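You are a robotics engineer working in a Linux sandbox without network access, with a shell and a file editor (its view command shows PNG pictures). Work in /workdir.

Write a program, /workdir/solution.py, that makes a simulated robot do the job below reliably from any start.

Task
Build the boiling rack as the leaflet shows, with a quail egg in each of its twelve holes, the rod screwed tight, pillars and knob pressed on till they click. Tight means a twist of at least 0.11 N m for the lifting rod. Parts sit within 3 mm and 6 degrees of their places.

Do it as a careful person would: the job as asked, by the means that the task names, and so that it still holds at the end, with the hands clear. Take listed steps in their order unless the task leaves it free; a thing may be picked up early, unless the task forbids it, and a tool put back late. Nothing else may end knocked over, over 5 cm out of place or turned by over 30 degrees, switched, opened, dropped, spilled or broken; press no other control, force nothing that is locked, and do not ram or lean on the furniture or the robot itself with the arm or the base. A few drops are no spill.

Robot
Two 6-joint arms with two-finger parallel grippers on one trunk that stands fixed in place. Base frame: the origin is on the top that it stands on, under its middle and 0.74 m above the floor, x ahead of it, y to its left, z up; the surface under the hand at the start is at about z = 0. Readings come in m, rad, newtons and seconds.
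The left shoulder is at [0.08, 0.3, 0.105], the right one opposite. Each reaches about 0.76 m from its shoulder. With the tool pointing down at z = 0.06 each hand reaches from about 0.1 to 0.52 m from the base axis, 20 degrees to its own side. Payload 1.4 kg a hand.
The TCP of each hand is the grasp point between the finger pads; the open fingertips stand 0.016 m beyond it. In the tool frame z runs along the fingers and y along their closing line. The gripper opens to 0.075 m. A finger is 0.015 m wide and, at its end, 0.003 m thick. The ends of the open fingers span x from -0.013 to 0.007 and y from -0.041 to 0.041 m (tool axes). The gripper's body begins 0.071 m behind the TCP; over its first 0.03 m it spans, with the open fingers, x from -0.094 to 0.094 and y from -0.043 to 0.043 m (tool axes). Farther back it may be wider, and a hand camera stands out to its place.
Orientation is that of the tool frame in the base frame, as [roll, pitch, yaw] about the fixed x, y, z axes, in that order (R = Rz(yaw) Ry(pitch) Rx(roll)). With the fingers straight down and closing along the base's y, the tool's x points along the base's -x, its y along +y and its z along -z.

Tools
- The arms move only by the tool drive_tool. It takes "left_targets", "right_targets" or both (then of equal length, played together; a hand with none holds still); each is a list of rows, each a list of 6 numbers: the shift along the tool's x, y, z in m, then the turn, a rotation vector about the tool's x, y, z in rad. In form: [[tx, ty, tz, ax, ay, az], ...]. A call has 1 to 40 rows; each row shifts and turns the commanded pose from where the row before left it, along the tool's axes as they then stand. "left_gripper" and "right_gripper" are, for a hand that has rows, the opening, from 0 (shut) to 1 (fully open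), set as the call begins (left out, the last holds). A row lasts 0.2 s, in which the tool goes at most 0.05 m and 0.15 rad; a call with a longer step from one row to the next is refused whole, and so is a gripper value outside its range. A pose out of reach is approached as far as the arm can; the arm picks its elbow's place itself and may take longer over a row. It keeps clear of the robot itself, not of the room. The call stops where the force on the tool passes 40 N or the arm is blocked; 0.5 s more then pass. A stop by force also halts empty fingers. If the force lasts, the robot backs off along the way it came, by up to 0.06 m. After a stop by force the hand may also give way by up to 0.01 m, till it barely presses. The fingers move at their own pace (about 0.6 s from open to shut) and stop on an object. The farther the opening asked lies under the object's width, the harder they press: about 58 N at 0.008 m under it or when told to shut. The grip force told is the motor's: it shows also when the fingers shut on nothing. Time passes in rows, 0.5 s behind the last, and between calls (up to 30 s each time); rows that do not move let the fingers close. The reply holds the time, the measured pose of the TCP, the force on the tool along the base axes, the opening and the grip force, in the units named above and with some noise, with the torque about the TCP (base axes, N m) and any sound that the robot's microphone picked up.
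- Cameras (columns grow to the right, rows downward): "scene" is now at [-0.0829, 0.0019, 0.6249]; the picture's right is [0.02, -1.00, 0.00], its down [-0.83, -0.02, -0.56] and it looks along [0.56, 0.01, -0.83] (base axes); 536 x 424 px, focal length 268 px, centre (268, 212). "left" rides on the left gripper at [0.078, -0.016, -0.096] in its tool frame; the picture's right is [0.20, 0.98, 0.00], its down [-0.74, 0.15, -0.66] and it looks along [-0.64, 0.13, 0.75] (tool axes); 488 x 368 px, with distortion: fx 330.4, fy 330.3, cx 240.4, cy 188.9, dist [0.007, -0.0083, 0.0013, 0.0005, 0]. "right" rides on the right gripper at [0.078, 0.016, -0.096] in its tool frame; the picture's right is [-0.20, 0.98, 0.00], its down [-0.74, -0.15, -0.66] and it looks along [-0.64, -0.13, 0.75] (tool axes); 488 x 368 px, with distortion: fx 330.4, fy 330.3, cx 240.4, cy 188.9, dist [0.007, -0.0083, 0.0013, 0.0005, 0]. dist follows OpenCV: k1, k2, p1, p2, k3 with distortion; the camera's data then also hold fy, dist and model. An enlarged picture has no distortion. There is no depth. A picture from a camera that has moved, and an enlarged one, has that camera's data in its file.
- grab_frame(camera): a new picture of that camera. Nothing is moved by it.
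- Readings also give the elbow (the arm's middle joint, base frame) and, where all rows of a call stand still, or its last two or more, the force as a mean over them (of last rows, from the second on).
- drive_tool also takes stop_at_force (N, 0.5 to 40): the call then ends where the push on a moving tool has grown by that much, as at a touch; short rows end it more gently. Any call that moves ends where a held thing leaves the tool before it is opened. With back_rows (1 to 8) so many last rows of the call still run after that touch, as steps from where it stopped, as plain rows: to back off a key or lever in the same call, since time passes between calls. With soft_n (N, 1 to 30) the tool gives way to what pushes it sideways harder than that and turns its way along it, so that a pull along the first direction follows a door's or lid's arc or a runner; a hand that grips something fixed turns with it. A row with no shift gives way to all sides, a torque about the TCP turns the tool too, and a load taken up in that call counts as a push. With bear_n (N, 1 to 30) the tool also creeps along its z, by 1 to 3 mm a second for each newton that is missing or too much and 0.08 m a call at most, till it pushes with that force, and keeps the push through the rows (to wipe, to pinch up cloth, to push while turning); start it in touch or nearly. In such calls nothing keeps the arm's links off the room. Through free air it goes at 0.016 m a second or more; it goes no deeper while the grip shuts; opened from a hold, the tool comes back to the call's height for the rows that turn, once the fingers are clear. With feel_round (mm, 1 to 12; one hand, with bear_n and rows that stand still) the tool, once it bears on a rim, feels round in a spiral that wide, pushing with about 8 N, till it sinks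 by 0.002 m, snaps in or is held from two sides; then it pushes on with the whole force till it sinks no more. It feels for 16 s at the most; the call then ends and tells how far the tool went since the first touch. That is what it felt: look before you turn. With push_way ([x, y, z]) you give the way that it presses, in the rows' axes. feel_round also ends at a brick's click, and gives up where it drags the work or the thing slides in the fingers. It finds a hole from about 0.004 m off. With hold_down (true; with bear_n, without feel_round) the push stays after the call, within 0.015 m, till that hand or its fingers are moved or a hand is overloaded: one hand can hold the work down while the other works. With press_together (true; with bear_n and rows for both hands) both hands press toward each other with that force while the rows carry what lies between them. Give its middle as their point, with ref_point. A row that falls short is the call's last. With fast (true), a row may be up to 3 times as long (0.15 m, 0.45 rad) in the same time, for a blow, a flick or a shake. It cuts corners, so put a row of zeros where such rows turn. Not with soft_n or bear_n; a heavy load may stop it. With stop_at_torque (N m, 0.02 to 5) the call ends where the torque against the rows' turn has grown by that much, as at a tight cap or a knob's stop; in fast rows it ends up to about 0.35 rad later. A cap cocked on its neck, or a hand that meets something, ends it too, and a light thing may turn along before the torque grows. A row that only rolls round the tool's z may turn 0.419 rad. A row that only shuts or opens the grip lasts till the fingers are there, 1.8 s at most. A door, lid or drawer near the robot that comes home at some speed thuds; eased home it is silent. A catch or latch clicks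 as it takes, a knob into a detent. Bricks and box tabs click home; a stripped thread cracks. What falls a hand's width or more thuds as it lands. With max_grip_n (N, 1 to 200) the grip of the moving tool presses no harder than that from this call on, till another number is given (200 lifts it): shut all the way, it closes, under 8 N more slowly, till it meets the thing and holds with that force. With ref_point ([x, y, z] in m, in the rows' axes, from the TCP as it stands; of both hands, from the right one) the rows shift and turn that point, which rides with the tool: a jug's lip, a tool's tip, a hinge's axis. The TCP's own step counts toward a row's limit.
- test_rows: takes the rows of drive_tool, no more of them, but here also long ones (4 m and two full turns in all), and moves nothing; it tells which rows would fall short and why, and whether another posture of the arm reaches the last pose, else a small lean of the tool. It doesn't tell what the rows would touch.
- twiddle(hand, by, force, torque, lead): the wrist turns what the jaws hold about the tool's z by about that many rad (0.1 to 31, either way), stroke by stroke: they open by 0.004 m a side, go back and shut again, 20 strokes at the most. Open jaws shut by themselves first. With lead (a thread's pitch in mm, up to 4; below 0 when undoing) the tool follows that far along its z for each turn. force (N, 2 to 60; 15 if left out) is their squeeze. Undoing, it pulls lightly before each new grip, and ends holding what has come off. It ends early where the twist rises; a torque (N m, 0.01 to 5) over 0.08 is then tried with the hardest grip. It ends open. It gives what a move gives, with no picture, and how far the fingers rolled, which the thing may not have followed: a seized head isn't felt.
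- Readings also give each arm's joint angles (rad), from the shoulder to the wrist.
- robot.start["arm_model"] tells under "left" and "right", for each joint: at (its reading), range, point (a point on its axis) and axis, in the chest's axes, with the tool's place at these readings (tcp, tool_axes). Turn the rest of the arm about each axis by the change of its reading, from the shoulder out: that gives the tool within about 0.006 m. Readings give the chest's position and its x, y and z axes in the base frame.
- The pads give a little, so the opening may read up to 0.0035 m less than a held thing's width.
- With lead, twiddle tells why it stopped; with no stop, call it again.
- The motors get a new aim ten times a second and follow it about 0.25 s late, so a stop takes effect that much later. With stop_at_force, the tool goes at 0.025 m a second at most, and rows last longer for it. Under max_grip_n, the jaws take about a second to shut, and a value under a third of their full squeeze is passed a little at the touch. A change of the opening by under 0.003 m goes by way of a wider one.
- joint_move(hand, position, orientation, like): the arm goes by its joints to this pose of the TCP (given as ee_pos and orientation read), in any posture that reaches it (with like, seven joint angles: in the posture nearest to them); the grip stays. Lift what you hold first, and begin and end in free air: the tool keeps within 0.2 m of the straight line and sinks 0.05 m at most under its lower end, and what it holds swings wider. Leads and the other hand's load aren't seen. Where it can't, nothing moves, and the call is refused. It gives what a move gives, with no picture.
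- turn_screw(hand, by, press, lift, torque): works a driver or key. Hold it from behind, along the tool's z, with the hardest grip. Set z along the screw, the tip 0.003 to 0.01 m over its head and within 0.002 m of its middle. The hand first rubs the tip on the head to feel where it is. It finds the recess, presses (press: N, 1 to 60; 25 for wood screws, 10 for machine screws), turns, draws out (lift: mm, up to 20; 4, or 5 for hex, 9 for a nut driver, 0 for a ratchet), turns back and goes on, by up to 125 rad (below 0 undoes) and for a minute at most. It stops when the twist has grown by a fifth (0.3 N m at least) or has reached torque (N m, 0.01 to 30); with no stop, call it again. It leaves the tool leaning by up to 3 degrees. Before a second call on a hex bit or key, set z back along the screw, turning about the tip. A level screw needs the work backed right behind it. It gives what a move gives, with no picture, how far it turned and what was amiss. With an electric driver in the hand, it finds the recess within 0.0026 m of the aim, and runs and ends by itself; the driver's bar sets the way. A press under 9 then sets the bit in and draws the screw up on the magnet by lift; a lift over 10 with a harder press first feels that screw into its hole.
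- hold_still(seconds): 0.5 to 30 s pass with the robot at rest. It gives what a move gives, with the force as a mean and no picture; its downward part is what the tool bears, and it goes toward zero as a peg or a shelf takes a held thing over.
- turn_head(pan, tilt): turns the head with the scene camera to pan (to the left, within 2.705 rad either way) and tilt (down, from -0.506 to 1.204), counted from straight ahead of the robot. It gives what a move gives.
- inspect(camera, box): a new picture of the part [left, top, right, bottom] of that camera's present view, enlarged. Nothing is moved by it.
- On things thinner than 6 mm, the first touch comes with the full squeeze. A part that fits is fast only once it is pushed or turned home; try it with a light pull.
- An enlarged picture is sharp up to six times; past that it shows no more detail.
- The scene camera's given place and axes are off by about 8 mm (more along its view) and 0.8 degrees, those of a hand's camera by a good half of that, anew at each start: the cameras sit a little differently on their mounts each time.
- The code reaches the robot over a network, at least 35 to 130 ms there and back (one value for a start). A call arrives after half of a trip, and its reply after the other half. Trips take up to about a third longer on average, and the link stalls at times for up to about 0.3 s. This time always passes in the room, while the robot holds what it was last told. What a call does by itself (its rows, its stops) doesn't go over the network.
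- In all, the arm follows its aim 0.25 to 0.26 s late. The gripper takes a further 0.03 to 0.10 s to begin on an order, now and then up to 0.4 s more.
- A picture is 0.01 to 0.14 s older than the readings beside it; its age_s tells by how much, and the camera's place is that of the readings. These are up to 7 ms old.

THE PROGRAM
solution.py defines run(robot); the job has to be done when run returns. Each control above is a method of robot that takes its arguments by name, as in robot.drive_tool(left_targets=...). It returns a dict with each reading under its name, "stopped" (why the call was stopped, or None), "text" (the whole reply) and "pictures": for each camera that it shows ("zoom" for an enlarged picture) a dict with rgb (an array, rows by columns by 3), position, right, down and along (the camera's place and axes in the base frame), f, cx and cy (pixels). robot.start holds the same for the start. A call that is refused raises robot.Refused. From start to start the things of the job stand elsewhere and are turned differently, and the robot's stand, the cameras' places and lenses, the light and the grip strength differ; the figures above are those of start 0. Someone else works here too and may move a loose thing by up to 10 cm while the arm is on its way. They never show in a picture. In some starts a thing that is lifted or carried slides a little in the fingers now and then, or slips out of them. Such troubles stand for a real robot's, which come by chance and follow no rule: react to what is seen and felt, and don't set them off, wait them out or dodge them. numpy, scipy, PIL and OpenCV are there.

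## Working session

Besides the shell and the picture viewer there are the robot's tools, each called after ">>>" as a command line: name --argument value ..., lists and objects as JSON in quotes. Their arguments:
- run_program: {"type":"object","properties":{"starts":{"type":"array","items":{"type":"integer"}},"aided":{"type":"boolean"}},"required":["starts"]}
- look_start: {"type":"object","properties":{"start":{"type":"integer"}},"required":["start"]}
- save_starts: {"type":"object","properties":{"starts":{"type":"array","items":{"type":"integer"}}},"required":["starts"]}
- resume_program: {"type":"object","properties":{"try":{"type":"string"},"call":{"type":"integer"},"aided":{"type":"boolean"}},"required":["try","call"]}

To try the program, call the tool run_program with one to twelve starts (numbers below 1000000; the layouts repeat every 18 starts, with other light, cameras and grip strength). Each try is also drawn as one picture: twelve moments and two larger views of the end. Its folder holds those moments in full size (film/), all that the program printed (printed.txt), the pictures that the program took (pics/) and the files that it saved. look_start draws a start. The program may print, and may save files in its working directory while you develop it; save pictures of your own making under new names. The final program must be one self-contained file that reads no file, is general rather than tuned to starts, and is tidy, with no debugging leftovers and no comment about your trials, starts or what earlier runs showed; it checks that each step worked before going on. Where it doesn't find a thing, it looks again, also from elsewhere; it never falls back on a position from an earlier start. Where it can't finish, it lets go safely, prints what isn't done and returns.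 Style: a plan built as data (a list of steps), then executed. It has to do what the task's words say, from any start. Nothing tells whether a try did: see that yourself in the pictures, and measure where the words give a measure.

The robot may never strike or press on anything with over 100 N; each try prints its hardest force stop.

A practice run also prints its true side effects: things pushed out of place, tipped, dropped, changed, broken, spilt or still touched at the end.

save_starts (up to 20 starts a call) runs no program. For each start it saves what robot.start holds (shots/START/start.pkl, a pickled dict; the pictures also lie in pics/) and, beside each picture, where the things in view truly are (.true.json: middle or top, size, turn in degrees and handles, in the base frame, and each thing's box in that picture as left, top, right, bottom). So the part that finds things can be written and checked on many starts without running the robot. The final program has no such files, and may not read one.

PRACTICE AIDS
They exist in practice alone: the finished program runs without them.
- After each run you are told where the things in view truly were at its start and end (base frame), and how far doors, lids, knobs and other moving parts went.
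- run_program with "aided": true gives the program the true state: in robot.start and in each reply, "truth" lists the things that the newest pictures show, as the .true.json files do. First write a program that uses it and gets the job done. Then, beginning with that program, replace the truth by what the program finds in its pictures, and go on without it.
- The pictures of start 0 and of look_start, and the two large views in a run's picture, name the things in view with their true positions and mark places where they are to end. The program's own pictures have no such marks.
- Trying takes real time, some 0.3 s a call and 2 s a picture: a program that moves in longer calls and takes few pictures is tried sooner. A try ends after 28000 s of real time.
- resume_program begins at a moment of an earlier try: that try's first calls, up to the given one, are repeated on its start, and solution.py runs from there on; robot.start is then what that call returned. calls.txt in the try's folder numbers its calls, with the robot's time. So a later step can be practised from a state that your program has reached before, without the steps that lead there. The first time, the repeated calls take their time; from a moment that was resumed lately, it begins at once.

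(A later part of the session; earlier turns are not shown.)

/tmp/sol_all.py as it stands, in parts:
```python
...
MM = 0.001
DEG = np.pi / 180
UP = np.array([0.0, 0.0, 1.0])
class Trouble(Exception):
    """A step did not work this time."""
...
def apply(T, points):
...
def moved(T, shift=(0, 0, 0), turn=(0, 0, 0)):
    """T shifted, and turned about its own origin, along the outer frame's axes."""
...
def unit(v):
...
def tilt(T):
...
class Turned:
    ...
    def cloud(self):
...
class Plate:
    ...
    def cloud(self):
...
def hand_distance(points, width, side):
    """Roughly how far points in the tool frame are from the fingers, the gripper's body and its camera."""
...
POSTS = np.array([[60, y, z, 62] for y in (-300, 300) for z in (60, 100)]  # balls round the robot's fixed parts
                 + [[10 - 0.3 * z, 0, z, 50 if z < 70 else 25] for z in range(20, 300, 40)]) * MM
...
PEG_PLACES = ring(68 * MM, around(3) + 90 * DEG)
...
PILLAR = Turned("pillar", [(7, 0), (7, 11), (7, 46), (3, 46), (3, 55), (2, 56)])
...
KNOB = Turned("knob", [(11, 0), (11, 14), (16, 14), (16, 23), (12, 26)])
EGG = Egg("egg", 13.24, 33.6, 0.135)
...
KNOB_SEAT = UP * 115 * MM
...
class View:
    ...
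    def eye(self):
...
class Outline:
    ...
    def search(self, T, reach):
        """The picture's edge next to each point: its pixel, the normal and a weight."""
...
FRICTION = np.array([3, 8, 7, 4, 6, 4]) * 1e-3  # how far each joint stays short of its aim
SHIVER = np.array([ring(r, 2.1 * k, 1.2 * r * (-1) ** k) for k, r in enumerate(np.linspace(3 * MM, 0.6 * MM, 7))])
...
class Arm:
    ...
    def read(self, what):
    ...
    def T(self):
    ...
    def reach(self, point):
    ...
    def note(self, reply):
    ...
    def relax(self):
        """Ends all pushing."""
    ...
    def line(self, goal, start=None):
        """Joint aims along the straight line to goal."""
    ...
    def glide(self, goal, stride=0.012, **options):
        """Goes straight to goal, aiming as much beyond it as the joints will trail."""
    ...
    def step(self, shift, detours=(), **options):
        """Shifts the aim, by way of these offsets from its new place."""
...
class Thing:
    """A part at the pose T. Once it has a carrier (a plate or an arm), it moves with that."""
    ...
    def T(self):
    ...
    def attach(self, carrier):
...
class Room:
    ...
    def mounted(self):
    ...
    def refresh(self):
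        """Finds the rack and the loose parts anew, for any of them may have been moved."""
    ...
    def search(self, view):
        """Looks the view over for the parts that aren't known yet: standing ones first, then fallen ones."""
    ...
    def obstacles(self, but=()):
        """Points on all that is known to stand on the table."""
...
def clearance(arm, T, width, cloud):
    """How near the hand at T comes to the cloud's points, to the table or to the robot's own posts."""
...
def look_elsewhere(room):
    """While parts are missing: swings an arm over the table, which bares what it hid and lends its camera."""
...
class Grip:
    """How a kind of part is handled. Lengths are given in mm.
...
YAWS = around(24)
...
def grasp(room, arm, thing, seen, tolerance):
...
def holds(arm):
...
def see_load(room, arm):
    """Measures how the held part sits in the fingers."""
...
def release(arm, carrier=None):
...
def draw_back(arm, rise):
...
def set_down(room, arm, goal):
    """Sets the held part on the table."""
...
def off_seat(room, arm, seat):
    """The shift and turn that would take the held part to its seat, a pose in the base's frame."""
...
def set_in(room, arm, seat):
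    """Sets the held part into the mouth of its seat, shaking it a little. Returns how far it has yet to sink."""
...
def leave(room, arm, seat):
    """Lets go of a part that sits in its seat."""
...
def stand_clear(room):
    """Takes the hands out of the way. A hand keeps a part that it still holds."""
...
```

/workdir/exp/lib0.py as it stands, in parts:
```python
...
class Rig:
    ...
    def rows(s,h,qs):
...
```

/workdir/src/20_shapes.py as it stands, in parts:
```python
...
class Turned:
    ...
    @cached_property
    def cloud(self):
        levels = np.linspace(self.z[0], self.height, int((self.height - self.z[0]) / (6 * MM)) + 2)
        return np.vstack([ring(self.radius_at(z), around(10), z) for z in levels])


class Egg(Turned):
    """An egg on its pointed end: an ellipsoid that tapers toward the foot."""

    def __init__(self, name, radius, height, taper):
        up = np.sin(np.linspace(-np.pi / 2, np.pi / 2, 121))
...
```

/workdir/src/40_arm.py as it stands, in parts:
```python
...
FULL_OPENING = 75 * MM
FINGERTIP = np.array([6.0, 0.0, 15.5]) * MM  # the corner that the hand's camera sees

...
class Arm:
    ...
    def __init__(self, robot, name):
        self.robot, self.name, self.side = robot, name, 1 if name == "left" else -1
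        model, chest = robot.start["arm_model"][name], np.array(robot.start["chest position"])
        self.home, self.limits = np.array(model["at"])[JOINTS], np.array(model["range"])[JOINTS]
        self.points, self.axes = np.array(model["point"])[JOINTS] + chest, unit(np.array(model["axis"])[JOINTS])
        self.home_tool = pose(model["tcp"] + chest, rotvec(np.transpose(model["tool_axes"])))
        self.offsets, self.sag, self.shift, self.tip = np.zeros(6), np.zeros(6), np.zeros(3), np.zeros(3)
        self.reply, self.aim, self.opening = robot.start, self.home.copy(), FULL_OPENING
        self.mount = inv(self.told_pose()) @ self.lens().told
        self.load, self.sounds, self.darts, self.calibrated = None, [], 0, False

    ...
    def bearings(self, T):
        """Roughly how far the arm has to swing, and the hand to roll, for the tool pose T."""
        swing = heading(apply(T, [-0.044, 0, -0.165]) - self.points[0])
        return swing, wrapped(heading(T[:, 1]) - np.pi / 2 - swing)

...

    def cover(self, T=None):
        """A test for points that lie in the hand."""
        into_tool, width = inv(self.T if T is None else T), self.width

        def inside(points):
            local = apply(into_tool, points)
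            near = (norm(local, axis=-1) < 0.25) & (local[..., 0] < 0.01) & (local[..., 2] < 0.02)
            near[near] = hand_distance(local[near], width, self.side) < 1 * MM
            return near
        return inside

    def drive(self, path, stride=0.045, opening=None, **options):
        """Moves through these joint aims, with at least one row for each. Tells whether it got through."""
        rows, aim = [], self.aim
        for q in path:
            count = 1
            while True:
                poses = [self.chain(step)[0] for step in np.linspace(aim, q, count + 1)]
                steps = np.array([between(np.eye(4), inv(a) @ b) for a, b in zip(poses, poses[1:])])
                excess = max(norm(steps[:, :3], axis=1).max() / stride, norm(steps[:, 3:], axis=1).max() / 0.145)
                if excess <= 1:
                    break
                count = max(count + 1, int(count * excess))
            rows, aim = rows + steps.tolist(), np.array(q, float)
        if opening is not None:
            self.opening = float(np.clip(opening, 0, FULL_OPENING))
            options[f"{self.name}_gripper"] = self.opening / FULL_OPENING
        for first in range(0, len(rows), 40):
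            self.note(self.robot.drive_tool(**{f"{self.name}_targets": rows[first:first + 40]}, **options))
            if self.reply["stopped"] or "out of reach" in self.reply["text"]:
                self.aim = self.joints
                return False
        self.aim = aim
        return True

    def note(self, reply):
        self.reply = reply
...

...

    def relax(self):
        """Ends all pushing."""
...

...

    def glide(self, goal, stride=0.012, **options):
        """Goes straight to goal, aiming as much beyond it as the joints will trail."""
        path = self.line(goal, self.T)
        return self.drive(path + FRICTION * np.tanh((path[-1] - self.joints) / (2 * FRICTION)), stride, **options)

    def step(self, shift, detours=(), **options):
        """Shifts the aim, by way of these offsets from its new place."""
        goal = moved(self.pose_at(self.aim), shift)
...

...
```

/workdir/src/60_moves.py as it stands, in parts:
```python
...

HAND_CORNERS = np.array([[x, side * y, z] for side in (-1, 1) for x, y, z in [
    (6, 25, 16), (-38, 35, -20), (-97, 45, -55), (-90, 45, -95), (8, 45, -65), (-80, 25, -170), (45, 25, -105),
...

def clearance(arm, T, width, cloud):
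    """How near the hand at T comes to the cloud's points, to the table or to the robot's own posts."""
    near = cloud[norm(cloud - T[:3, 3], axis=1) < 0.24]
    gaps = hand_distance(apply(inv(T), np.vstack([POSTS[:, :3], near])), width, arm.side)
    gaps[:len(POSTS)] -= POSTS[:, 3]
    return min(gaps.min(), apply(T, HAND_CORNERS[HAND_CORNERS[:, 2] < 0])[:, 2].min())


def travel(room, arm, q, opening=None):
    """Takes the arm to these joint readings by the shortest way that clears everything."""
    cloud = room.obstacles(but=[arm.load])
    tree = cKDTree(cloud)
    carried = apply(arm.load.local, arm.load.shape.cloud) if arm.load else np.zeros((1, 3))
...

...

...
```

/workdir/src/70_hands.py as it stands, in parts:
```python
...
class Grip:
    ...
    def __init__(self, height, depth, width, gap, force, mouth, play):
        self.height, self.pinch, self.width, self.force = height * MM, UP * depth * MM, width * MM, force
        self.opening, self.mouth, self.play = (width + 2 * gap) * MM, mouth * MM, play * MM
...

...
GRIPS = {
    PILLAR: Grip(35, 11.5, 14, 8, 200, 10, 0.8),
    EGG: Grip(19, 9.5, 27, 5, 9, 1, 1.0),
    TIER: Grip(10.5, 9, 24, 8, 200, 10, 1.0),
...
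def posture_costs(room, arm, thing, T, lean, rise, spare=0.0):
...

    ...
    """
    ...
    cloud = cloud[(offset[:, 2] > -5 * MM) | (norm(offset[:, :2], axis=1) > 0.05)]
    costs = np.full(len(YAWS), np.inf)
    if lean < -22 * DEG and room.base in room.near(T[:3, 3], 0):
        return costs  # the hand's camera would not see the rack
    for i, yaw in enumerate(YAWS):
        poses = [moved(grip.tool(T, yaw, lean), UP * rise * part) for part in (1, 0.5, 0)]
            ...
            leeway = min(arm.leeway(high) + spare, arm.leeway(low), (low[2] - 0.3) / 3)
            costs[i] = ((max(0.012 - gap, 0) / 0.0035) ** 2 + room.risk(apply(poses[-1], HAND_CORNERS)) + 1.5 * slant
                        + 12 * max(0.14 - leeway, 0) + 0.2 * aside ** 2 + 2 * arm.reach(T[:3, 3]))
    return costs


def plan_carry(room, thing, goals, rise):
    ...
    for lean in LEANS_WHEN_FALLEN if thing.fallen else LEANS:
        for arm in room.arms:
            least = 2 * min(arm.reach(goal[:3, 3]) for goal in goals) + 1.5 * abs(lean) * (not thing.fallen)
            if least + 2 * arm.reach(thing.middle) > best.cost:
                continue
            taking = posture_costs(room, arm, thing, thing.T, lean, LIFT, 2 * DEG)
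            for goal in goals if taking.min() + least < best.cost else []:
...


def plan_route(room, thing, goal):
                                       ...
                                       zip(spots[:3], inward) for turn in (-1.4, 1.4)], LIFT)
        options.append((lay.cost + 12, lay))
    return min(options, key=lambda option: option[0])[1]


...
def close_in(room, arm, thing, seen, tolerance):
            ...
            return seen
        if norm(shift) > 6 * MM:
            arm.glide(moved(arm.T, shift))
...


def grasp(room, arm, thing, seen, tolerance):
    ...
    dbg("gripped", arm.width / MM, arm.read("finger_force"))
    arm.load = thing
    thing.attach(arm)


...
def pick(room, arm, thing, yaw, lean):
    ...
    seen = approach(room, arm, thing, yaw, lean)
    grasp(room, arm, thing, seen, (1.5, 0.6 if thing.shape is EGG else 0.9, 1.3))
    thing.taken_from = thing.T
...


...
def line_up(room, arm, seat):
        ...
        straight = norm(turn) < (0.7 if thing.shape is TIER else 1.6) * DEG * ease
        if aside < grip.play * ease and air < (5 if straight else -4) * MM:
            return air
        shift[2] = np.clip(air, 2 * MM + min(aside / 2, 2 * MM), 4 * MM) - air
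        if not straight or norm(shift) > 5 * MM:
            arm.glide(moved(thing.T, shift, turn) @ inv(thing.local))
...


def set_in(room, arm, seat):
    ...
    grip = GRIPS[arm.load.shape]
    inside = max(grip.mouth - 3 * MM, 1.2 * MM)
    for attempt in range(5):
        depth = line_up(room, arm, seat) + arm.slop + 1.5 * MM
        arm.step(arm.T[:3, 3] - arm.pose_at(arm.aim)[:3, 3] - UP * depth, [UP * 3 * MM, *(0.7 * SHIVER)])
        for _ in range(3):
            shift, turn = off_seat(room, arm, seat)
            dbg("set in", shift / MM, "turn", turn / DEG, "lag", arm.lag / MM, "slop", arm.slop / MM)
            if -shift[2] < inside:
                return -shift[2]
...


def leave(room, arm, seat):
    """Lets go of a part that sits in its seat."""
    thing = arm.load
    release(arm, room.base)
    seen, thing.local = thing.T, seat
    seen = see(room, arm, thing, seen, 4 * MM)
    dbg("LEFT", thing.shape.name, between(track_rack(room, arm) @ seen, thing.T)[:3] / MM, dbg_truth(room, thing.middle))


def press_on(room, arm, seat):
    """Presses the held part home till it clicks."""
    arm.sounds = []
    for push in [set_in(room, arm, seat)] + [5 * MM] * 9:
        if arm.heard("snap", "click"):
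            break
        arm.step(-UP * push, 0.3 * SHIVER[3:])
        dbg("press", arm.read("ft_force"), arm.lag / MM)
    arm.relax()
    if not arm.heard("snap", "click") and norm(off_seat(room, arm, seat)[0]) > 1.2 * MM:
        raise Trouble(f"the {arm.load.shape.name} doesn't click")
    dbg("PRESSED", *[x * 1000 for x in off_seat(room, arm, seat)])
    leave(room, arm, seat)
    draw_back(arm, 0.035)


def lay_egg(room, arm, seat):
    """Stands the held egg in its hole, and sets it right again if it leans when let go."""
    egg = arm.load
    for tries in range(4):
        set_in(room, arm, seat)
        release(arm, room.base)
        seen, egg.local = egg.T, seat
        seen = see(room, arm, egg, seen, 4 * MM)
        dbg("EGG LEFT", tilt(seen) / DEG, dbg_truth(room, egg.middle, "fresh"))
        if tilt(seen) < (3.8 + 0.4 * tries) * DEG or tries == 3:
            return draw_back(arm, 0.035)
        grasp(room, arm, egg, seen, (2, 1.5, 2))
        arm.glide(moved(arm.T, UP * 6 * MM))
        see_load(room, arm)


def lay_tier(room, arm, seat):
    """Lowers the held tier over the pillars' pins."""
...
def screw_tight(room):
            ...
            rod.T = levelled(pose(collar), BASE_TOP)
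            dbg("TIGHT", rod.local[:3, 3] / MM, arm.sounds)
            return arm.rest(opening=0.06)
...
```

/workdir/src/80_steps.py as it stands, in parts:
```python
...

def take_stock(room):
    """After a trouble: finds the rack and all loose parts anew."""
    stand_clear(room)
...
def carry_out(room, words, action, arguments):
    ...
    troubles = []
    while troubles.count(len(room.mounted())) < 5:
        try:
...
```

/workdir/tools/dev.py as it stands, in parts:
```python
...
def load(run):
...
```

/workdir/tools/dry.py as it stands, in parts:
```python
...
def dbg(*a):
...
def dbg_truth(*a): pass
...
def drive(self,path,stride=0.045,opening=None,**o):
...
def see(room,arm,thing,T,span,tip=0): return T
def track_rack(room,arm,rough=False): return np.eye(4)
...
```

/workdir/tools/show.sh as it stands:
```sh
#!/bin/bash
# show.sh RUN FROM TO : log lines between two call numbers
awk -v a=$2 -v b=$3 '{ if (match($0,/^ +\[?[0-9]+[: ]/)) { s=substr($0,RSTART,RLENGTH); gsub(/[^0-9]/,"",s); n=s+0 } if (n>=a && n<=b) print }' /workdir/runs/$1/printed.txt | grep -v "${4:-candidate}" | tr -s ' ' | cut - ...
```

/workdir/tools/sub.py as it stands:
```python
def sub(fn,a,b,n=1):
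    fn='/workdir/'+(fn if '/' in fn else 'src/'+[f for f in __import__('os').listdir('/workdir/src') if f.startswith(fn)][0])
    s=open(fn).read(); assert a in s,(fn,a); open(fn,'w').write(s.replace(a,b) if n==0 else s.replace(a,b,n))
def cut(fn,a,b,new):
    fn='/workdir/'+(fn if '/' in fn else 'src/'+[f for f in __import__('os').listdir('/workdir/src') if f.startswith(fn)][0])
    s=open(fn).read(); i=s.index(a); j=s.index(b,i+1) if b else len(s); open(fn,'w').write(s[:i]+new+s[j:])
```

View /tmp/m.png

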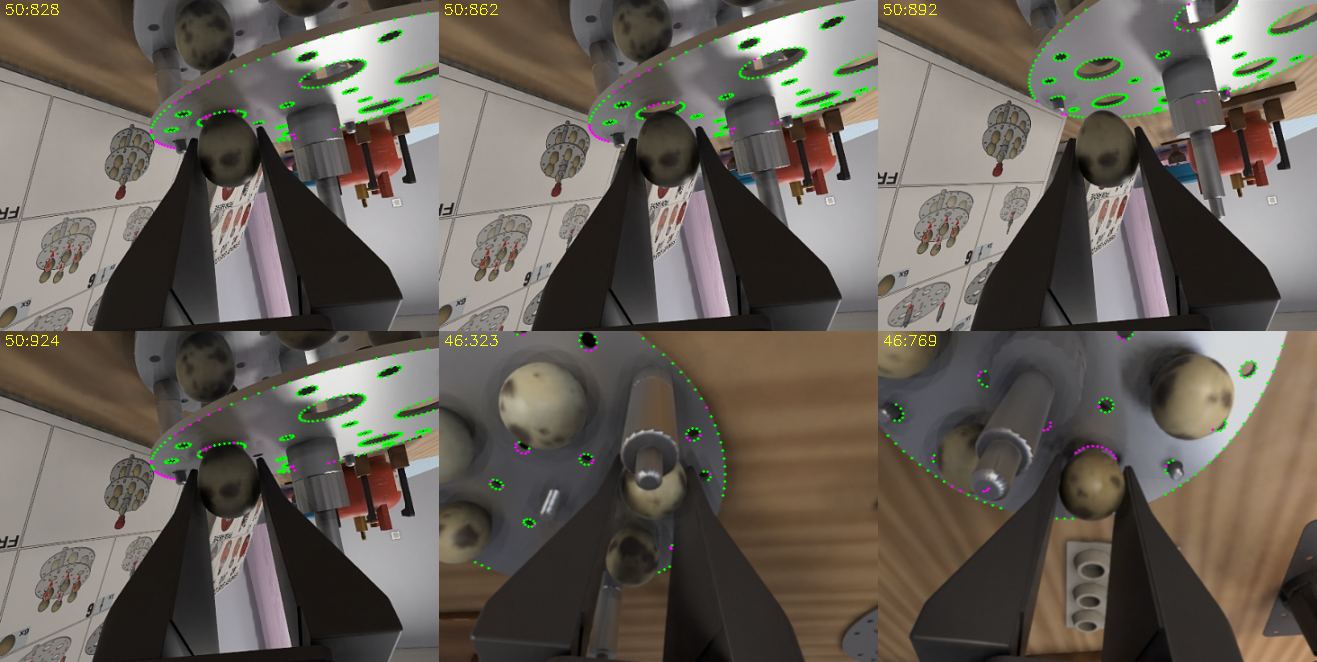

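```bash
cd /workdir && export OMP_NUM_THREADS=1 && grep -h "^   \[" runs/021_*/printed.txt | sed 's/^ *\[[0-9]* //' | sed 's/[0-9.-]\+/N/g' | cut -c1-150 | sort | uniq -c | sort -rn | head -12; tools/show.sh 021_start46 812 850 'candidate\|see' 200 | head -20; cat tools/dry.py
```

```text
     42 drive_tool] heard: snap
      3 drive_tool] the left forearm leant on something, up to N N
      2 drive_tool] left hand out of reach, approached as far as the arm can: row N (row N: the arm would meet the other arm; short by N m and N rad)
 813: pick error [0.68 1.24 2.4 ]
 815: pick error [1.44 0.97 0.82]
 816: gripped 29.9 59.3
 [819 drive_tool] left hand out of reach, approached as far as the arm can: row 3 (row 3: the arm would meet the other arm; short by 0.01 m and 0.0 rad)
Trouble in the step 'press the knob onto the rod': the left arm was stopped on its way
 [821 drive_tool] left hand out of reach, approached as far as the arm can: row 1 (row 1: the arm would meet the other arm; short by 0.011 m and 0.0 rad)
 827: REFOUND upper tier [1.83 2.16 0. 0. 0. 0.4 ]
 831: line up [ 5.41 -6.48] air 15.989 turn [ 0.13 -0.12 0. ]
 833: line up [ 2.36 -2.9 ] air 6.309 turn [ 0.54 0.08 -0. ]
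 835: line up [ 0.1 -2.44] air 3.9 turn [ 0.65 0.31 -0. ]
 837: line up [-0.28 -1.64] air 4.443 turn [ 0.79 0.3 -0. ]
 839: line up [ 2.4 -1.37] air 1.62 turn [ 0.57 -0.05 0. ]
 841: line up [0.09 2.71] air 6.104 turn [ 1.02 0.56 -0. ]
 843: line up [-1.37 0.26] air 1.553 turn [ 1.07 0.31 -0. ]
 845: line up [-1.08 0.11] air 1.744 turn [ 1.1 0.37 -0. ]
 847: set in [-0.23 -0.4 -3.05] turn [ 0.94 0.14 -0. ] lag -1.1 slop 4.53
 848: press [ 1.4 -1.6 1. ] 0.201
 [849 drive_tool] heard: snap
 849: press [ 1.1 -1.1 3. ] 3.341
# crude offline run of the plan: perfect arms and perfect sight, on rooms found by tools/survey.py
exec(open('/workdir/tools/dev.py').read()); exec(open('/workdir/tools/mosaic.py').read())
import time,traceback
np.set_printoptions(precision=2)
QUIET=('line up','pick error','gripped','set in','press','PRESSED','LEFT','EGG LEFT','TIER','rod left','MOUNTED','saved','STROKE left','fine','TIGHT')
VERB=os.environ.get('V')
def dbg(*a):
    if a[0] in QUIET or (a[0]=='plan' and not VERB): return
    print("  ",*[round(float(x),2) if isinstance(x,(float,np.floating)) else x for x in a])
def dbg_truth(*a): pass
def load_room(s):
    rb=Mosaic(s)
    class U(pickle.Unpickler):
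        def persistent_load(self,k): return rb if k=='robot' else globals()[k]
    return U(open(f'/tmp/room{s}.pkl','rb')).load()
def drive(self,path,stride=0.045,opening=None,**o):
    r=self.reply=dict(self.reply)
    for q in path:
        if self.leeway(q)<0: print('   LIMIT',self.name,q)
    if len(path): self.aim=np.array(path[-1],float)
    q=np.zeros(7); q[JOINTS]=self.aim; r[self.name+'_joint angles']=q
    if opening is not None:
        self.opening=opening
        if opening==0: opening=GRIPS[min([t for t in ROOM.things if t.shape in GRIPS],key=lambda t:norm(apply(t.T,UP*GRIPS[t.shape].height)-apply(self.T,GRIPS[t.shape].pinch))).shape].width-2*MM
        r[self.name+'_width']=opening
    self.sounds.append('snap'); return True
Arm.drive=drive
def see(room,arm,thing,T,span,tip=0): return T
def track_rack(room,arm,rough=False): return np.eye(4)
Room.see_plate=lambda self,p:p.T
_stroke=stroke; N=[0]
def stroke(room,arm,span,tw):
    start=arm.T; swing(arm,moved(start,-UP*(arm.slop+4*MM)),arm.load.middle,np.linspace(0,span,9)); swing(arm,moved(start,-UP*MM),arm.load.middle,[span]); N[0]+=1; return N[0]%4==0
_pick=pick
def pick(room,arm,thing,yaw,lean): _pick(room,arm,thing,yaw,lean)
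_choose=choose
def choose(room,shape,seat):
    w=_choose(room,shape,seat); print(f'{shape.name[0]}{w.arm.name[0].upper()}{w.lean/DEG:.0f}:{w.cost:.1f}{"*" if norm(w.goal-room.base.T@seat)>1e-6 else ""}',end=' '); return w
if __name__=='__main__':
  for s in map(int,sys.argv[1:]):
    ROOM=room=load_room(s); t0=time.time(); print('START',s)
    for a in room.arms: a.calibrated=True; a.drive([PARKED])
    for words,action,args in PLAN[1:]:
        try: action(room,*args)
        except Trouble as e: print('\nTROUBLE',words,e); break
        except Exception: traceback.print_exc(); break
    print('\ncpu',round(time.time()-t0))
```

```bash
cd /workdir && export OMP_NUM_THREADS=1 && python3 - <<'E'
import re,glob,numpy as np,collections
D=collections.defaultdict(list)
for f in glob.glob('runs/021_*/printed.txt'):
    for l in open(f):
        m=re.search(r'(\d+): LEFT (\w+(?: tier)?) \[(.*?)\]',l)
        if m: D[m[2]].append(np.array(m[3].split(),float))
for k,v in D.items():
    a=np.array(v); print(k,len(a),'lat',np.percentile(np.hypot(a[:,0],a[:,1]),[50,90,100]).round(1),'z',np.percentile(a[:,2],[0,10,50,90,100]).round(1))
E
python3 tools/stats.py 021 2>&1 | tail -20 | cut -c1-200
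```

```text
pillar 34 lat [0.9 1.7 3. ] z [-1.3 -0.1  0.5  1.   2. ]
upper tier 10 lat [0. 0. 0.] z [-0. -0. -0.  0.  0.]
knob 7 lat [0.6 1.2 1.3] z [-0.3 -0.2  0.   0.1  0.1]
sight base 204 share [0.18 0.53 0.92 0.97] agree [0. 0. 0. 0.] count 57.0
     52:70(0.18,0.00) 52:433(0.44,0.00) 52:385(0.45,0.00) 52:333(0.49,0.00) 52:279(0.50,0.00) 52:383(0.50,0.00) 52:277(0.51,0.00) 52:329(0.52,0.00)
sight upper tier 540 share [0.08 0.73 0.91 0.94] agree [0. 0. 0. 0.] count 25.0
     50:892(0.08,0.00) 52:64(0.14,0.00) 50:862(0.20,0.00) 50:828(0.22,0.00) 39:839(0.25,0.00) 50:924(0.43,0.00) 51:43(0.45,0.00) 52:52(0.60,0.00)
head sees base 115 share [0.04 0.82 0.89 0.92] agree [0. 0. 0. 0.] count 17.0
     39:71(0.04,0.00) 51:366(0.79,0.00) 51:342(0.79,0.00) 51:363(0.80,0.00) 51:354(0.81,0.00) 51:369(0.81,0.00) 51:348(0.82,0.00) 46:420(0.82,0.00)
head sees upper tier 114 share [0.7  0.74 0.8  0.84] agree [0. 0. 0. 0.] count 201.0
     47:384(0.70,0.00) 47:387(0.71,0.00) 38:347(0.72,0.00) 47:369(0.73,0.00) 46:416(0.74,0.00) 47:363(0.74,0.00) 47:366(0.74,0.00) 38:371(0.74,0.00)
pillar 285 share [0.28 0.43 0.56 0.7 ] agree [0.06 0.29 0.38 0.43] count 91.0
     40:271(0.28,0.06) 52:191(0.33,0.19) 53:108(0.34,0.25) 53:106(0.35,0.28) 53:210(0.36,0.27) 53:157(0.36,0.23) 53:274(0.38,0.33) 53:208(0.38,0.27)
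egg 822 share [0.4  0.67 0.79 0.85] agree [0.28 0.51 0.55 0.59] count 47.0
     44:684(0.40,0.32) 47:284(0.44,0.42) 44:682(0.45,0.28) 39:386(0.51,0.46) 53:721(0.59,0.53) 44:866(0.60,0.43) 38:218(0.61,0.54) 44:1000(0.62,0.52)
upper tier 68 share [0.03 0.84 0.92 0.97] agree [-0.01  0.54  0.58  0.66] count 11.0
     44:368(0.03,-0.01) 46:370(0.12,0.08) 55:463(0.19,0.17) 53:477(0.83,0.57) 50:395(0.86,0.53) 47:356(0.86,0.56) 50:373(0.86,0.56) 47:390(0.87,0.57)
rod 306 share [0.34 0.53 0.74 0.79] agree [0.26 0.36 0.42 0.46] count 102.0
     44:440(0.34,0.26) 39:504(0.43,0.35) 38:387(0.44,0.35) 39:506(0.45,0.31) 53:494(0.46,0.36) 44:476(0.46,0.34) 53:484(0.48,0.35) 53:482(0.49,0.33)
knob 46 share [0.54 0.61 0.7  0.76] agree [0.43 0.45 0.48 0.5 ] count 293.0
     38:747(0.54,0.43) 38:778(0.59,0.46) 51:818(0.60,0.47) 46:807(0.63,0.47) 51:843(0.64,0.51) 51:820(0.64,0.48) 38:745(0.65,0.45) 46:853(0.69,0.48)
```

```bash
cd /workdir && export OMP_NUM_THREADS=1 && python3 - <<'E'
exec(open('/workdir/tools/sub.py').read())
# arm
sub('40','''        self.load, self.sounds, self.darts, self.calibrated = None, [], 0, False''','''        self.load, self.clicked, self.darts, self.calibrated = None, False, 0, False''')
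cut('40','    def note(self','    def relax','')
sub('40','''            self.note(self.robot.drive_tool(**{f"{self.name}_targets": rows[first:first + 40]}, **options))
''','''            self.reply = self.robot.drive_tool(**{f"{self.name}_targets": rows[first:first + 40]}, **options)
            self.clicked |= any(sound in str(self.reply.get("heard")) for sound in ("snap", "click"))
''')
cut('40','    def glide(self','    def step(self','''    def glide(self, goal, stride=0.012, **options):
        """Goes straight to goal, aiming as much beyond it as the joints will trail. What is left over is learnt."""
        path = self.line(goal, self.T)
        if self.drive(path + FRICTION * np.tanh((path[-1] - self.joints) / (2 * FRICTION)), stride, **options):
            self.aim += 0.6 * np.clip(self.joints - path[-1], -1.5 * FRICTION, 1.5 * FRICTION)

''')
sub('40','''FINGERTIP = np''','''WRIST = np.array([-44, 0, -165]) * MM
HAND_CORNERS = np.array([[x, side * y, z] for side in (-1, 1) for x, y, z in [
    (6, 25, 16), (-38, 35, -20), (-97, 45, -55), (-90, 45, -95), (8, 45, -65), (-80, 25, -170), (45, 25, -105),
    (100, 35, -92), (110, 30, -115)]]) * MM
FINGERTIP = np''')
sub('40','apply(T, [-0.044, 0, -0.165])','apply(T, WRIST)')
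sub('40','''    def cover(self, T=None):
        """A test for points that lie in the hand."""
        into_tool, width = inv(self.T if T is None else T), self.width
''','''    def cloud(self):
        """Points on the hand and the arm."""
        bones = np.linspace([apply(self.T, WRIST), self.points[1]], self.read("elbow"), 6).reshape(-1, 3)
        return np.vstack([apply(self.T, HAND_CORNERS)] + [bones + 0.045 * way for way in [*np.eye(3), *-np.eye(3)]])

    def cover(self):
        """A test for points that lie in the hand."""
        into_tool, width = inv(self.T), self.width
''')
cut('60','HAND_CORNERS = ','def travel','''def clearance(arm, T, width, cloud):
    """How near the hand at T and its wrist's motor come to the cloud's points, the table or the robot's posts."""
    near, wrist = cloud[norm(cloud - T[:3, 3], axis=1) < 0.24], apply(T, WRIST)
    motor = wrist + 0.05 * unit(np.cross(np.cross(wrist - arm.points[0], UP), T[:3, 2]))
    gaps = hand_distance(apply(inv(T), np.vstack([POSTS[:, :3], near])), width, arm.side)
    gaps[:len(POSTS)] -= POSTS[:, 3]
    heights = apply(T, HAND_CORNERS[HAND_CORNERS[:, 2] < 0])[:, 2]
    return np.r_[gaps, heights, norm(near - motor, axis=1) - 0.042, motor[2] - 0.042].min()


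''')
sub('60','''    cloud = room.obstacles(but=[arm.load])
''','''    cloud = np.vstack([room.obstacles(but=[arm.load])] + [other.cloud() for other in room.arms if other is not arm])
''')
# hands
sub('70','''        self.height, self.pinch, self.width, self.force = height * MM, UP * depth * MM, width * MM, force''','''        self.height, self.pinch, self.width, self.force = height * MM, np.array([-1, 0, depth]) * MM, width * MM, force''')
sub('70','Grip(35, 11.5,','Grip(35, 12.5,')
sub('70','Grip(19, 9.5,','Grip(19, 11.5,')
sub('70','''    if lean < -22 * DEG and room.base in room.near(T[:3, 3], 0):
        return costs  # the hand's camera would not see the rack
''','''    at_rack = room.base in room.near(T[:3, 3], 0)
    if at_rack and not -22 * DEG + spare < lean < 53 * DEG - spare:
        return costs  # the hand's camera would not see the plate's holes
''')
sub('70','''+ 2 * arm.reach(T[:3, 3]))
    return costs''','''+ 2 * arm.reach(T[:3, 3]))
    return costs + 4 * at_rack * max(lean - 30 * DEG, 0)''')
sub('70','''    arm.load = thing
    thing.attach(arm)''','''    arm.load, arm.clicked = thing, False
    thing.attach(arm)''')
sub('70','''    grasp(room, arm, thing, seen, (1.5, 0.6 if thing.shape is EGG else 0.9, 1.3))''','''    grasp(room, arm, thing, seen, (3, 0.9, 3) if thing.fallen else (1.5, 0.6 if thing.shape is EGG else 0.9, 1.3))''')
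sub('70','''        if norm(shift) > 6 * MM:''','''        if norm(shift) > 8 * MM:''')
sub('70','''        if aside < grip.play * ease and air < (5 if straight else -4) * MM:
            return air''','''        if aside < grip.play * ease and air < (5 if straight else -4) * MM or arm.clicked:
            return air''')
sub('70','''        if not straight or norm(shift) > 5 * MM:''','''        if not straight or norm(shift) > 8 * MM:''')
sub('70','''    inside = max(grip.mouth - 3 * MM, 1.2 * MM)
''','')
sub('70','''        for _ in range(3):
            shift, turn = off_seat(room, arm, seat)''','''        for push in range(3):
            shift, turn = off_seat(room, arm, seat)''')
sub('70','''            if -shift[2] < inside:''','''            if -shift[2] < max(grip.mouth - 3 * MM, (1.2 + push) * MM) or arm.clicked:''')
cut('70','def leave(room','def lay_tier','''def leave(room, arm, seat):
    """Lets go of a part that sits in its seat. Returns the pose in which it was held."""
    thing, held = arm.load, arm.load.T
    release(arm, room.base)
    thing.local = seat
    return held


def press_on(room, arm, seat):
    """Presses the held part home till it clicks."""
    try:
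        for push in [set_in(room, arm, seat)] + [5 * MM] * 9:
            if not arm.clicked:
                arm.step(-UP * push, 0.3 * SHIVER[3:])
                dbg("press", arm.read("ft_force"), arm.lag / MM)
    except Trouble:
        if not arm.clicked:
            raise
    arm.relax()
    if not arm.clicked and norm(off_seat(room, arm, seat)[0]) > 1.2 * MM:
        raise Trouble(f"the {arm.load.shape.name} doesn't click")
    dbg("PRESSED", arm.clicked)
    leave(room, arm, seat)
    draw_back(arm, 0.035)


def lay_egg(room, arm, seat):
    """Stands the held egg in its hole, and sets it right again if it leans or sits high when let go."""
    egg = arm.load
    for limit in np.linspace(3.8, 5.8, 6) * DEG:
        if not arm.load:
            grasp(room, arm, egg, egg.T, (2, 1.5, 1.3))
            arm.glide(moved(arm.T, UP * 6 * MM))
            see_load(room, arm)
        set_in(room, arm, seat)
        seen = see(room, arm, egg, leave(room, arm, seat), 4 * MM)
        off = norm(Thing(EGG, track_rack(room, arm) @ seen).middle - egg.middle)
        dbg("EGG LEFT", tilt(seen) / DEG, off / MM, dbg_truth(room, egg.middle, "fresh"))
        if tilt(seen) < limit and off < 3 * MM:
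            break
        egg.T = seen
    else:
        print(f"Not done: an egg still leans by {tilt(seen) / DEG:.0f} degrees, {off / MM:.0f} mm off its place")
    egg.local = seat
    draw_back(arm, 0.035)


''')
sub('70','dbg("TIGHT", rod.local[:3, 3] / MM, arm.sounds)','dbg("TIGHT", rod.local[:3, 3] / MM)')
sub('tools/dry.py',"self.sounds.append('snap'); return True","self.clicked=bool(self.load and self.load.shape in (PILLAR,KNOB) and any(norm(apply(ROOM.base.T,p)-self.load.T[:3,3])<4*MM for p in [*PEG_PLACES,KNOB_SEAT])); return True")
E
grep -n "heard\|sounds\|\.glide(" src/*.py | cut -c1-150
```

```text
src/40_arm.py:152:            self.clicked |= any(sound in str(self.reply.get("heard")) for sound in ("snap", "click"))
src/70_hands.py:144:            arm.glide(moved(arm.T, shift))
src/70_hands.py:170:    arm.glide(grip.tool(seen, yaw, lean), opening=grip.opening)
src/70_hands.py:179:    arm.glide(moved(arm.T, UP * LIFT))
src/70_hands.py:225:    arm.glide(moved(righted, -UP * 3 * MM) @ inv(thing.local), 0.006)
src/70_hands.py:270:            arm.glide(moved(thing.T, shift, turn) @ inv(thing.local))
src/70_hands.py:288:        arm.glide(moved(arm.T, UP * 6 * MM))
src/70_hands.py:325:            arm.glide(moved(arm.T, UP * 6 * MM))
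src/70_hands.py:367:    arm.glide(moved(arm.T, UP * (GRIPS[ROD].rise - left)), 0.006)
```

```bash
cd /workdir && export OMP_NUM_THREADS=1 && cat > tools/eggs.py <<'E'
import re,glob,sys,numpy as np
A=[];B=[]
for f in sorted(glob.glob(f'/workdir/runs/{sys.argv[1]}_*/printed.txt')):
    s=f.split('start')[1].split('/')[0]; lean=np.nan
    for l in open(f):
        m=re.search(r'(\d+): speckles ([\d.]+) ([-\d.]+)',l)
        if m: A.append((float(m[3]),s+':'+m[1]))
        m=re.search(r'LEAN (\d+)',l)
        if m: lean=float(m[1])
        m=re.search(r'(\d+): EGG LEFT ([\d.]+) ?([\d.]*)',l)
        if m: B.append((float(m[2]),lean,float(m[3] or 0),A[-1][0],s+':'+m[1]))
print('speckle agreement',len(A),np.percentile([a[0] for a in A],[0,1,5,50]).round(2),sorted(A)[:8])
b=np.array([x[:4] for x in B]); print('left',len(b),'tilt',np.percentile(b[:,0],[50,90,97,100]).round(1),'true',np.nanpercentile(b[:,1],[50,90,97,100]),'off',np.percentile(b[:,2],[50,90,97,100]).round(1))
print([x for x in B if x[0]>3.8 or x[1]>5 or x[2]>2.5])
E
python3 tools/eggs.py 021; (python3 tools/dry.py 19 34 26 > /tmp/a.txt 2>&1 & python3 tools/dry.py 32 28 22 > /tmp/b.txt 2>&1; wait; cat /tmp/a.txt /tmp/b.txt | cut -c1-220)
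```

```text
speckle agreement 598 [0.21 0.46 0.69 0.9 ] [(0.208, '44:363'), (0.275, '50:336'), (0.284, '50:281'), (0.3, '47:583'), (0.324, '47:596'), (0.443, '51:328'), (0.456, '48:254'), (0.459, '46:367')]
left 114 tilt [1.2 3.  4.2 5.5] true [1. 3. 4. 7.] off [0. 0. 0. 0.]
[(3.943, 3.0, 0.0, 0.79, '38:699'), (5.481, 7.0, 0.0, 0.789, '39:386'), (3.974, 3.0, 0.0, 0.523, '39:455'), (4.299, 3.0, 0.0, 0.536, '44:344'), (4.304, 1.0, 0.0, 0.708, '47:692'), (5.034, 7.0, 0.0, 0.708, '53:368')]
START 19
pR12:2.1 pR0:1.7 pL-48:13.2* pR0:1.1 eL12:2.1 Not done: an egg still leans by 1 degrees, 6 mm off its place
eL6:1.6 Not done: an egg still leans by 1 degrees, 5 mm off its place
eR12:1.9 Not done: an egg still leans by 1 degrees, 5 mm off its place
eL0:1.4 Not done: an egg still leans by 1 degrees, 5 mm off its place
eR0:1.1 Not done: an egg still leans by 1 degrees, 4 mm off its place
eR0:1.7 Not done: an egg still leans by 1 degrees, 4 mm off its place
uL18:2.7 rR18:2.5    stroke right [150.   0. 225.]
eR12:2.0 Not done: an egg still leans by 1 degrees, 5 mm off its place
eL12:2.4 Not done: an egg still leans by 1 degrees, 5 mm off its place
eR6:1.6 Not done: an egg still leans by 1 degrees, 5 mm off its place
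eL-8:2.3 Not done: an egg still leans by 1 degrees, 6 mm off its place
eR0:1.6 Not done: an egg still leans by 1 degrees, 5 mm off its place
eR12:2.0 Not done: an egg still leans by 1 degrees, 5 mm off its place
kR18:2.3 
cpu 32
START 34
pR0:1.2 pR0:1.7 pL-48:5.0* pL0:0.9 eR0:1.2 Not done: an egg still leans by 1 degrees, 4 mm off its place
eL12:1.8 Not done: an egg still leans by 2 degrees, 4 mm off its place
eR0:1.2 Not done: an egg still leans by 1 degrees, 4 mm off its place
eR0:1.3 Not done: an egg still leans by 0 degrees, 4 mm off its place
eL0:1.0 Not done: an egg still leans by 0 degrees, 4 mm off its place
eL0:1.1 Not done: an egg still leans by 2 degrees, 4 mm off its place
uL0:1.4 rR18:2.8    stroke left [ 45.   0. 225.]
eR0:1.3 Not done: an egg still leans by 1 degrees, 5 mm off its place
eL0:1.3 Not done: an egg still leans by 1 degrees, 4 mm off its place
eR0:1.4 Not done: an egg still leans by 1 degrees, 4 mm off its place
eR0:2.2 Not done: an egg still leans by 1 degrees, 5 mm off its place
eL0:1.8 Not done: an egg still leans by 1 degrees, 4 mm off its place
eL0:2.1 Not done: an egg still leans by 1 degrees, 4 mm off its place
kR12:2.1 
cpu 26
START 26
pL0:1.7 pR18:3.2 pL42:4.7 eR0:1.3 Not done: an egg still leans by 1 degrees, 5 mm off its place
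eR0:1.4 Not done: an egg still leans by 1 degrees, 5 mm off its place
eL0:1.0 Not done: an egg still leans by 0 degrees, 4 mm off its place
eR0:1.3 Not done: an egg still leans by 1 degrees, 5 mm off its place
eL0:1.1 Not done: an egg still leans by 2 degrees, 4 mm off its place
eL0:1.2 Not done: an egg still leans by 0 degrees, 4 mm off its place
uL0:1.4 rR18:2.3    stroke left [ 60.   0. 225.]
eL0:1.8 Not done: an egg still leans by 1 degrees, 4 mm off its place
eR12:2.1 Not done: an egg still leans by 1 degrees, 5 mm off its place
eL0:1.1 Not done: an egg still leans by 1 degrees, 4 mm off its place
eR0:1.7 Not done: an egg still leans by 1 degrees, 5 mm off its place
eL0:1.5 Not done: an egg still leans by 1 degrees, 4 mm off its place
eL-16:3.2 Not done: an egg still leans by 1 degrees, 4 mm off its place
kR-36:3.1* kL12:2.1 
cpu 35
START 32
pL24:3.1 pR6:1.6 pR24:2.8 eR18:2.5 Not done: an egg still leans by 1 degrees, 6 mm off its place
eL12:2.1 Not done: an egg still leans by 1 degrees, 6 mm off its place
eR12:2.0 Not done: an egg still leans by 1 degrees, 6 mm off its place
eR0:1.7 Not done: an egg still leans by 1 degrees, 6 mm off its place
eL6:1.6 Not done: an egg still leans by 1 degrees, 5 mm off its place
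eL0:1.5 Not done: an egg still leans by 1 degrees, 5 mm off its place
uL12:2.5 rR30:3.3    stroke left [ 30.  12. 135.]
eR42:5.0 Not done: an egg still leans by 1 degrees, 7 mm off its place
eL-16:3.0 Not done: an egg still leans by 1 degrees, 6 mm off its place
eR18:2.7 Not done: an egg still leans by 1 degrees, 6 mm off its place
eR12:2.4 Not done: an egg still leans by 1 degrees, 5 mm off its place
eL-8:2.5 Not done: an egg still leans by 1 degrees, 6 mm off its place
eL12:2.4 Not done: an egg still leans by 1 degrees, 5 mm off its place
kR30:3.2 
cpu 56
START 28
pL12:2.4 pR6:1.9 pR12:2.5 eR0:1.4 Not done: an egg still leans by 1 degrees, 5 mm off its place
eR0:1.1 Not done: an egg still leans by 1 degrees, 4 mm off its place
eR0:1.2 Not done: an egg still leans by 1 degrees, 4 mm off its place
eL12:1.8 Not done: an egg still leans by 2 degrees, 4 mm off its place
eR0:1.2 Not done: an egg still leans by 1 degrees, 5 mm off its place
eL0:1.0 Not done: an egg still leans by 0 degrees, 4 mm off its place
uL0:1.4 rR18:2.5    stroke left [ 60.   0. 225.]
eL0:1.3    travel left option 16 cost 0.97
Not done: an egg still leans by 1 degrees, 5 mm off its place
eR0:1.8 Not done: an egg still leans by 1 degrees, 5 mm off its place
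eR0:1.9 Not done: an egg still leans by 1 degrees, 5 mm off its place
eL0:1.2 Not done: an egg still leans by 1 degrees, 5 mm off its place
eL0:1.6 Not done: an egg still leans by 1 degrees, 4 mm off its place
eL0:2.0 Not done: an egg still leans by 1 degrees, 4 mm off its place
kL12:2.6    travel left option 16 cost 1.03
   travel left option 16 cost 1.12

cpu 22
START 22
pR12:2.0 pR0:1.5 pR24:3.0 eL12:2.0 Not done: an egg still leans by 1 degrees, 6 mm off its place
eL6:1.7 Not done: an egg still leans by 1 degrees, 5 mm off its place
eR12:1.9 Not done: an egg still leans by 1 degrees, 5 mm off its place
eL0:1.3 Not done: an egg still leans by 1 degrees, 5 mm off its place
eR0:1.6 Not done: an egg still leans by 1 degrees, 5 mm off its place
eR0:1.3 Not done: an egg still leans by 1 degrees, 4 mm off its place
uL18:2.8 rR18:2.5    stroke right [150.   0. 225.]
eR12:1.9 Not done: an egg still leans by 1 degrees, 5 mm off its place
eL-8:2.3 Not done: an egg still leans by 1 degrees, 6 mm off its place
eR6:1.7 Not done: an egg still leans by 1 degrees, 5 mm off its place
eL0:2.4 Not done: an egg still leans by 1 degrees, 6 mm off its place
eR0:1.6 Not done: an egg still leans by 1 degrees, 5 mm off its place
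eR12:2.1 Not done: an egg still leans by 1 degrees, 5 mm off its place
kR18:2.3 
cpu 23
```

```bash
cd /workdir && export OMP_NUM_THREADS=1 && sed -i "s/^def dbg_truth(\*a): pass/def dbg_truth(*a): pass\n_print=print\ndef print(*a,**k):\n    if not str(a[:1]).startswith(\"('Not done: an egg\"): _print(*a,**k)/" tools/dry.py && V=1 python3 tools/dry.py 19 2>&1 | grep "plan pillar" | cut -c1-150; for x in 44:363 50:336 50:281 47:583 47:596 51:328 48:254 46:367; do s=${x%:*}; c=${x#*:}; grep -h "^ *$c:" runs/021_start$s/printed.txt | grep -o "EGG LEFT [0-9.]*\|LEAN [0-9]*\|speckles.*" | tr '\n' ' '; echo $x; done; python3 tools/pic.py 4 0.6 021 44:363r 50:336r 50:281r 47:583r 47:596r 51:328r 48:254r 46:367r
```

```text
   plan pillar [ 0.18 -0.03  0.03] 2.11 right [60. 12.] [ 0.42 -0.06  0.01]
pR12:2.1    plan pillar [ 0.42 -0.45  0.03] 1.73 right [345.   0.] [0.31 0.   0.01]
pR0:1.7    plan pillar [ 0.45 -0.14  0.01] inf
   plan pillar [ 0.45 -0.14  0.01] 13.21 left [180. -48.] [ 0.17 -0.08  0.  ]
   plan pillar [ 0.17 -0.08  0.03] 1.14 right [60.  0.] [ 0.32 -0.12  0.01]
   plan pillar [ 0.45 -0.14  0.01] 2.47 right [180. -90.] [ 0.33 -0.4   0.01]
pL-48:13.2*    plan pillar [ 0.18 -0.07  0.03] 1.14 right [60.  0.] [ 0.32 -0.12  0.01]
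speckles 6.573 0.208 LEAN 3 EGG LEFT 1.738 44:363
speckles 3.835 0.275 LEAN 0 EGG LEFT 0.361 50:336
speckles 7.143 0.284 LEAN 1 EGG LEFT 0.73 50:281
speckles 1.583 0.3 47:583
speckles 1.607 0.324 LEAN 3 EGG LEFT 0.49 47:596
speckles 1.731 0.443 LEAN 1 EGG LEFT 0.295 51:328
speckles 2.973 0.456 LEAN 1 EGG LEFT 0.165 48:254
speckles 0.93 0.459 LEAN 1 EGG LEFT 0.52 46:367
```

View /tmp/m.png

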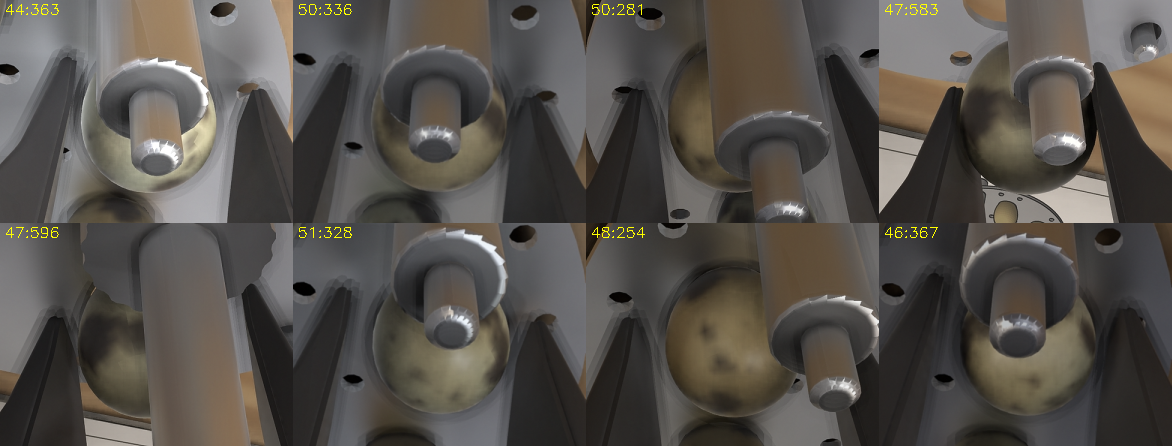

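```bash
cd /workdir && export OMP_NUM_THREADS=1 && python3 - <<'E'
exec(open('/workdir/tools/sub.py').read())
sub('70','''            costs[i] = ((max(0.012''','''            sight = np.linspace(apply(T, UP * grip.height), (poses[-1] @ arm.mount)[:3, 3], 12)[3:]
            hidden = max(1 - tree.query(sight)[0].min() / 0.014, 0)
            costs[i] = ((max(0.012''')
sub('70','''+ 0.2 * aside ** 2 + 2 * arm.reach(T[:3, 3]))''','''+ 0.2 * aside ** 2 + 2 * arm.reach(T[:3, 3]) + hidden)''')
sub('70','''    costs = np.full(len(YAWS), np.inf)
''','''    costs, tree = np.full(len(YAWS), np.inf), cKDTree(cloud)
''')
sub('70','lay.cost + 12','lay.cost + 7')
cut('80','def take_stock','PLAN = ','''def put_back(room):
    """Sets whatever a hand still holds back where it was taken from."""
    for arm in filter(holds, room.arms):
        set_down(room, arm, arm.load.taken_from)


def take_stock(room, afresh):
    """After a trouble: finds the rack and all loose parts anew. To start afresh, a held part is put back."""
    stand_clear(room)
    if afresh:
        put_back(room)
        stand_clear(room)
    room.refresh()
    look_elsewhere(room)


''')
sub('80','''                take_stock(room)
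''','''                take_stock(room, afresh=troubles.count(len(room.mounted())) in (2, 4))
''')
sub('80','troubles.count(len(room.mounted())) < 5','troubles.count(len(room.mounted())) < 6')
sub('80','''        for arm in room.arms:
            if holds(arm):
                set_down(room, arm, arm.load.taken_from)
        stand_clear(room)
''','''        put_back(room)
        stand_clear(room)
''')
E
(python3 tools/dry.py 19 34 26 24 > /tmp/a.txt 2>&1 & python3 tools/dry.py 32 27 31 > /tmp/b.txt 2>&1; wait; cat /tmp/a.txt /tmp/b.txt | cut -c1-220)
```

```text
START 19
pR12:2.1 pR0:1.7 pR-90:2.5* pR-90:1.8* pR-90:1.8* pR-90:1.8* pR-90:1.8* 
TROUBLE press the three pillars onto the base no grip suits the pillar

cpu 17
START 34
pR0:1.2 pR0:1.7 pL-48:5.0* pL0:0.9 eR0:1.2 eL12:1.8 eR0:1.2 eR0:1.6 eL0:1.0 eL0:1.3 uL0:1.4 rR18:2.8    stroke left [ 45.   0. 225.]
eR0:1.3 eL0:1.5 eR0:1.4 eR0:2.2 eL0:1.8 eL0:2.1 kR12:2.1 
cpu 22
START 26
pL0:1.7 pR18:3.2 pL42:4.7 eR0:1.3 eR0:1.4 eL0:1.4 eR0:1.3 eL0:1.1 eL0:1.4 uL0:1.4 rR18:2.3    stroke left [ 60.   0. 225.]
eR6:1.8 eR12:2.1 eL0:1.3 eR0:1.7 eL0:1.6 eL-16:3.2 kR-36:3.1* kL12:2.1 
cpu 34
START 24
pR12:2.1 pR0:1.6 pL12:2.2 eR0:1.3 eR0:1.6 eL12:1.8 eR0:1.3 eR0:1.3 eL0:1.4 uL0:1.6 rR18:2.6    stroke left [ 60.   0. 225.]
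eL6:1.6    travel left option 16 cost 0.99
eR0:1.9 eL0:1.6 eL6:2.1 eL0:1.6 eL12:2.2 kR18:2.4 
cpu 20
START 32
pL24:3.1 pR6:1.6 pR24:2.8 eR18:2.5 eL12:2.1 eR12:2.4 eR6:1.8 eL6:1.9 eL0:1.5 uL12:2.5 rR30:3.3    stroke left [ 30.  12. 135.]
eR42:5.0 eL-16:3.0 eR18:2.7 eR12:2.4 eL12:2.6 eL12:2.4 kR30:3.2 
cpu 43
START 27
pR0:1.3 pR0:1.6 pR-8:3.0 eL0:1.7 eL0:1.5 eR12:1.7 eL0:1.3 eR0:1.4 eL12:2.0 uL12:2.3 rR12:2.0    stroke right [165.   0. 225.]
eR0:1.1 eR0:1.8 eR0:1.3 eL0:1.7 eR0:1.6 eR0:1.9 kR12:1.7 
cpu 22
START 31
pR12:2.0 pR0:1.6 pR12:2.2 eR0:1.5 eL6:2.0 eR12:2.0 eL0:2.1 eR0:1.7 eR0:1.3 uL18:3.0 rR18:2.6    stroke right [150.   0. 225.]
eR12:2.3 eR12:2.4 eR6:2.1 eR0:1.5 eR0:1.9 eR12:2.3 kR18:2.6 
cpu 24
```

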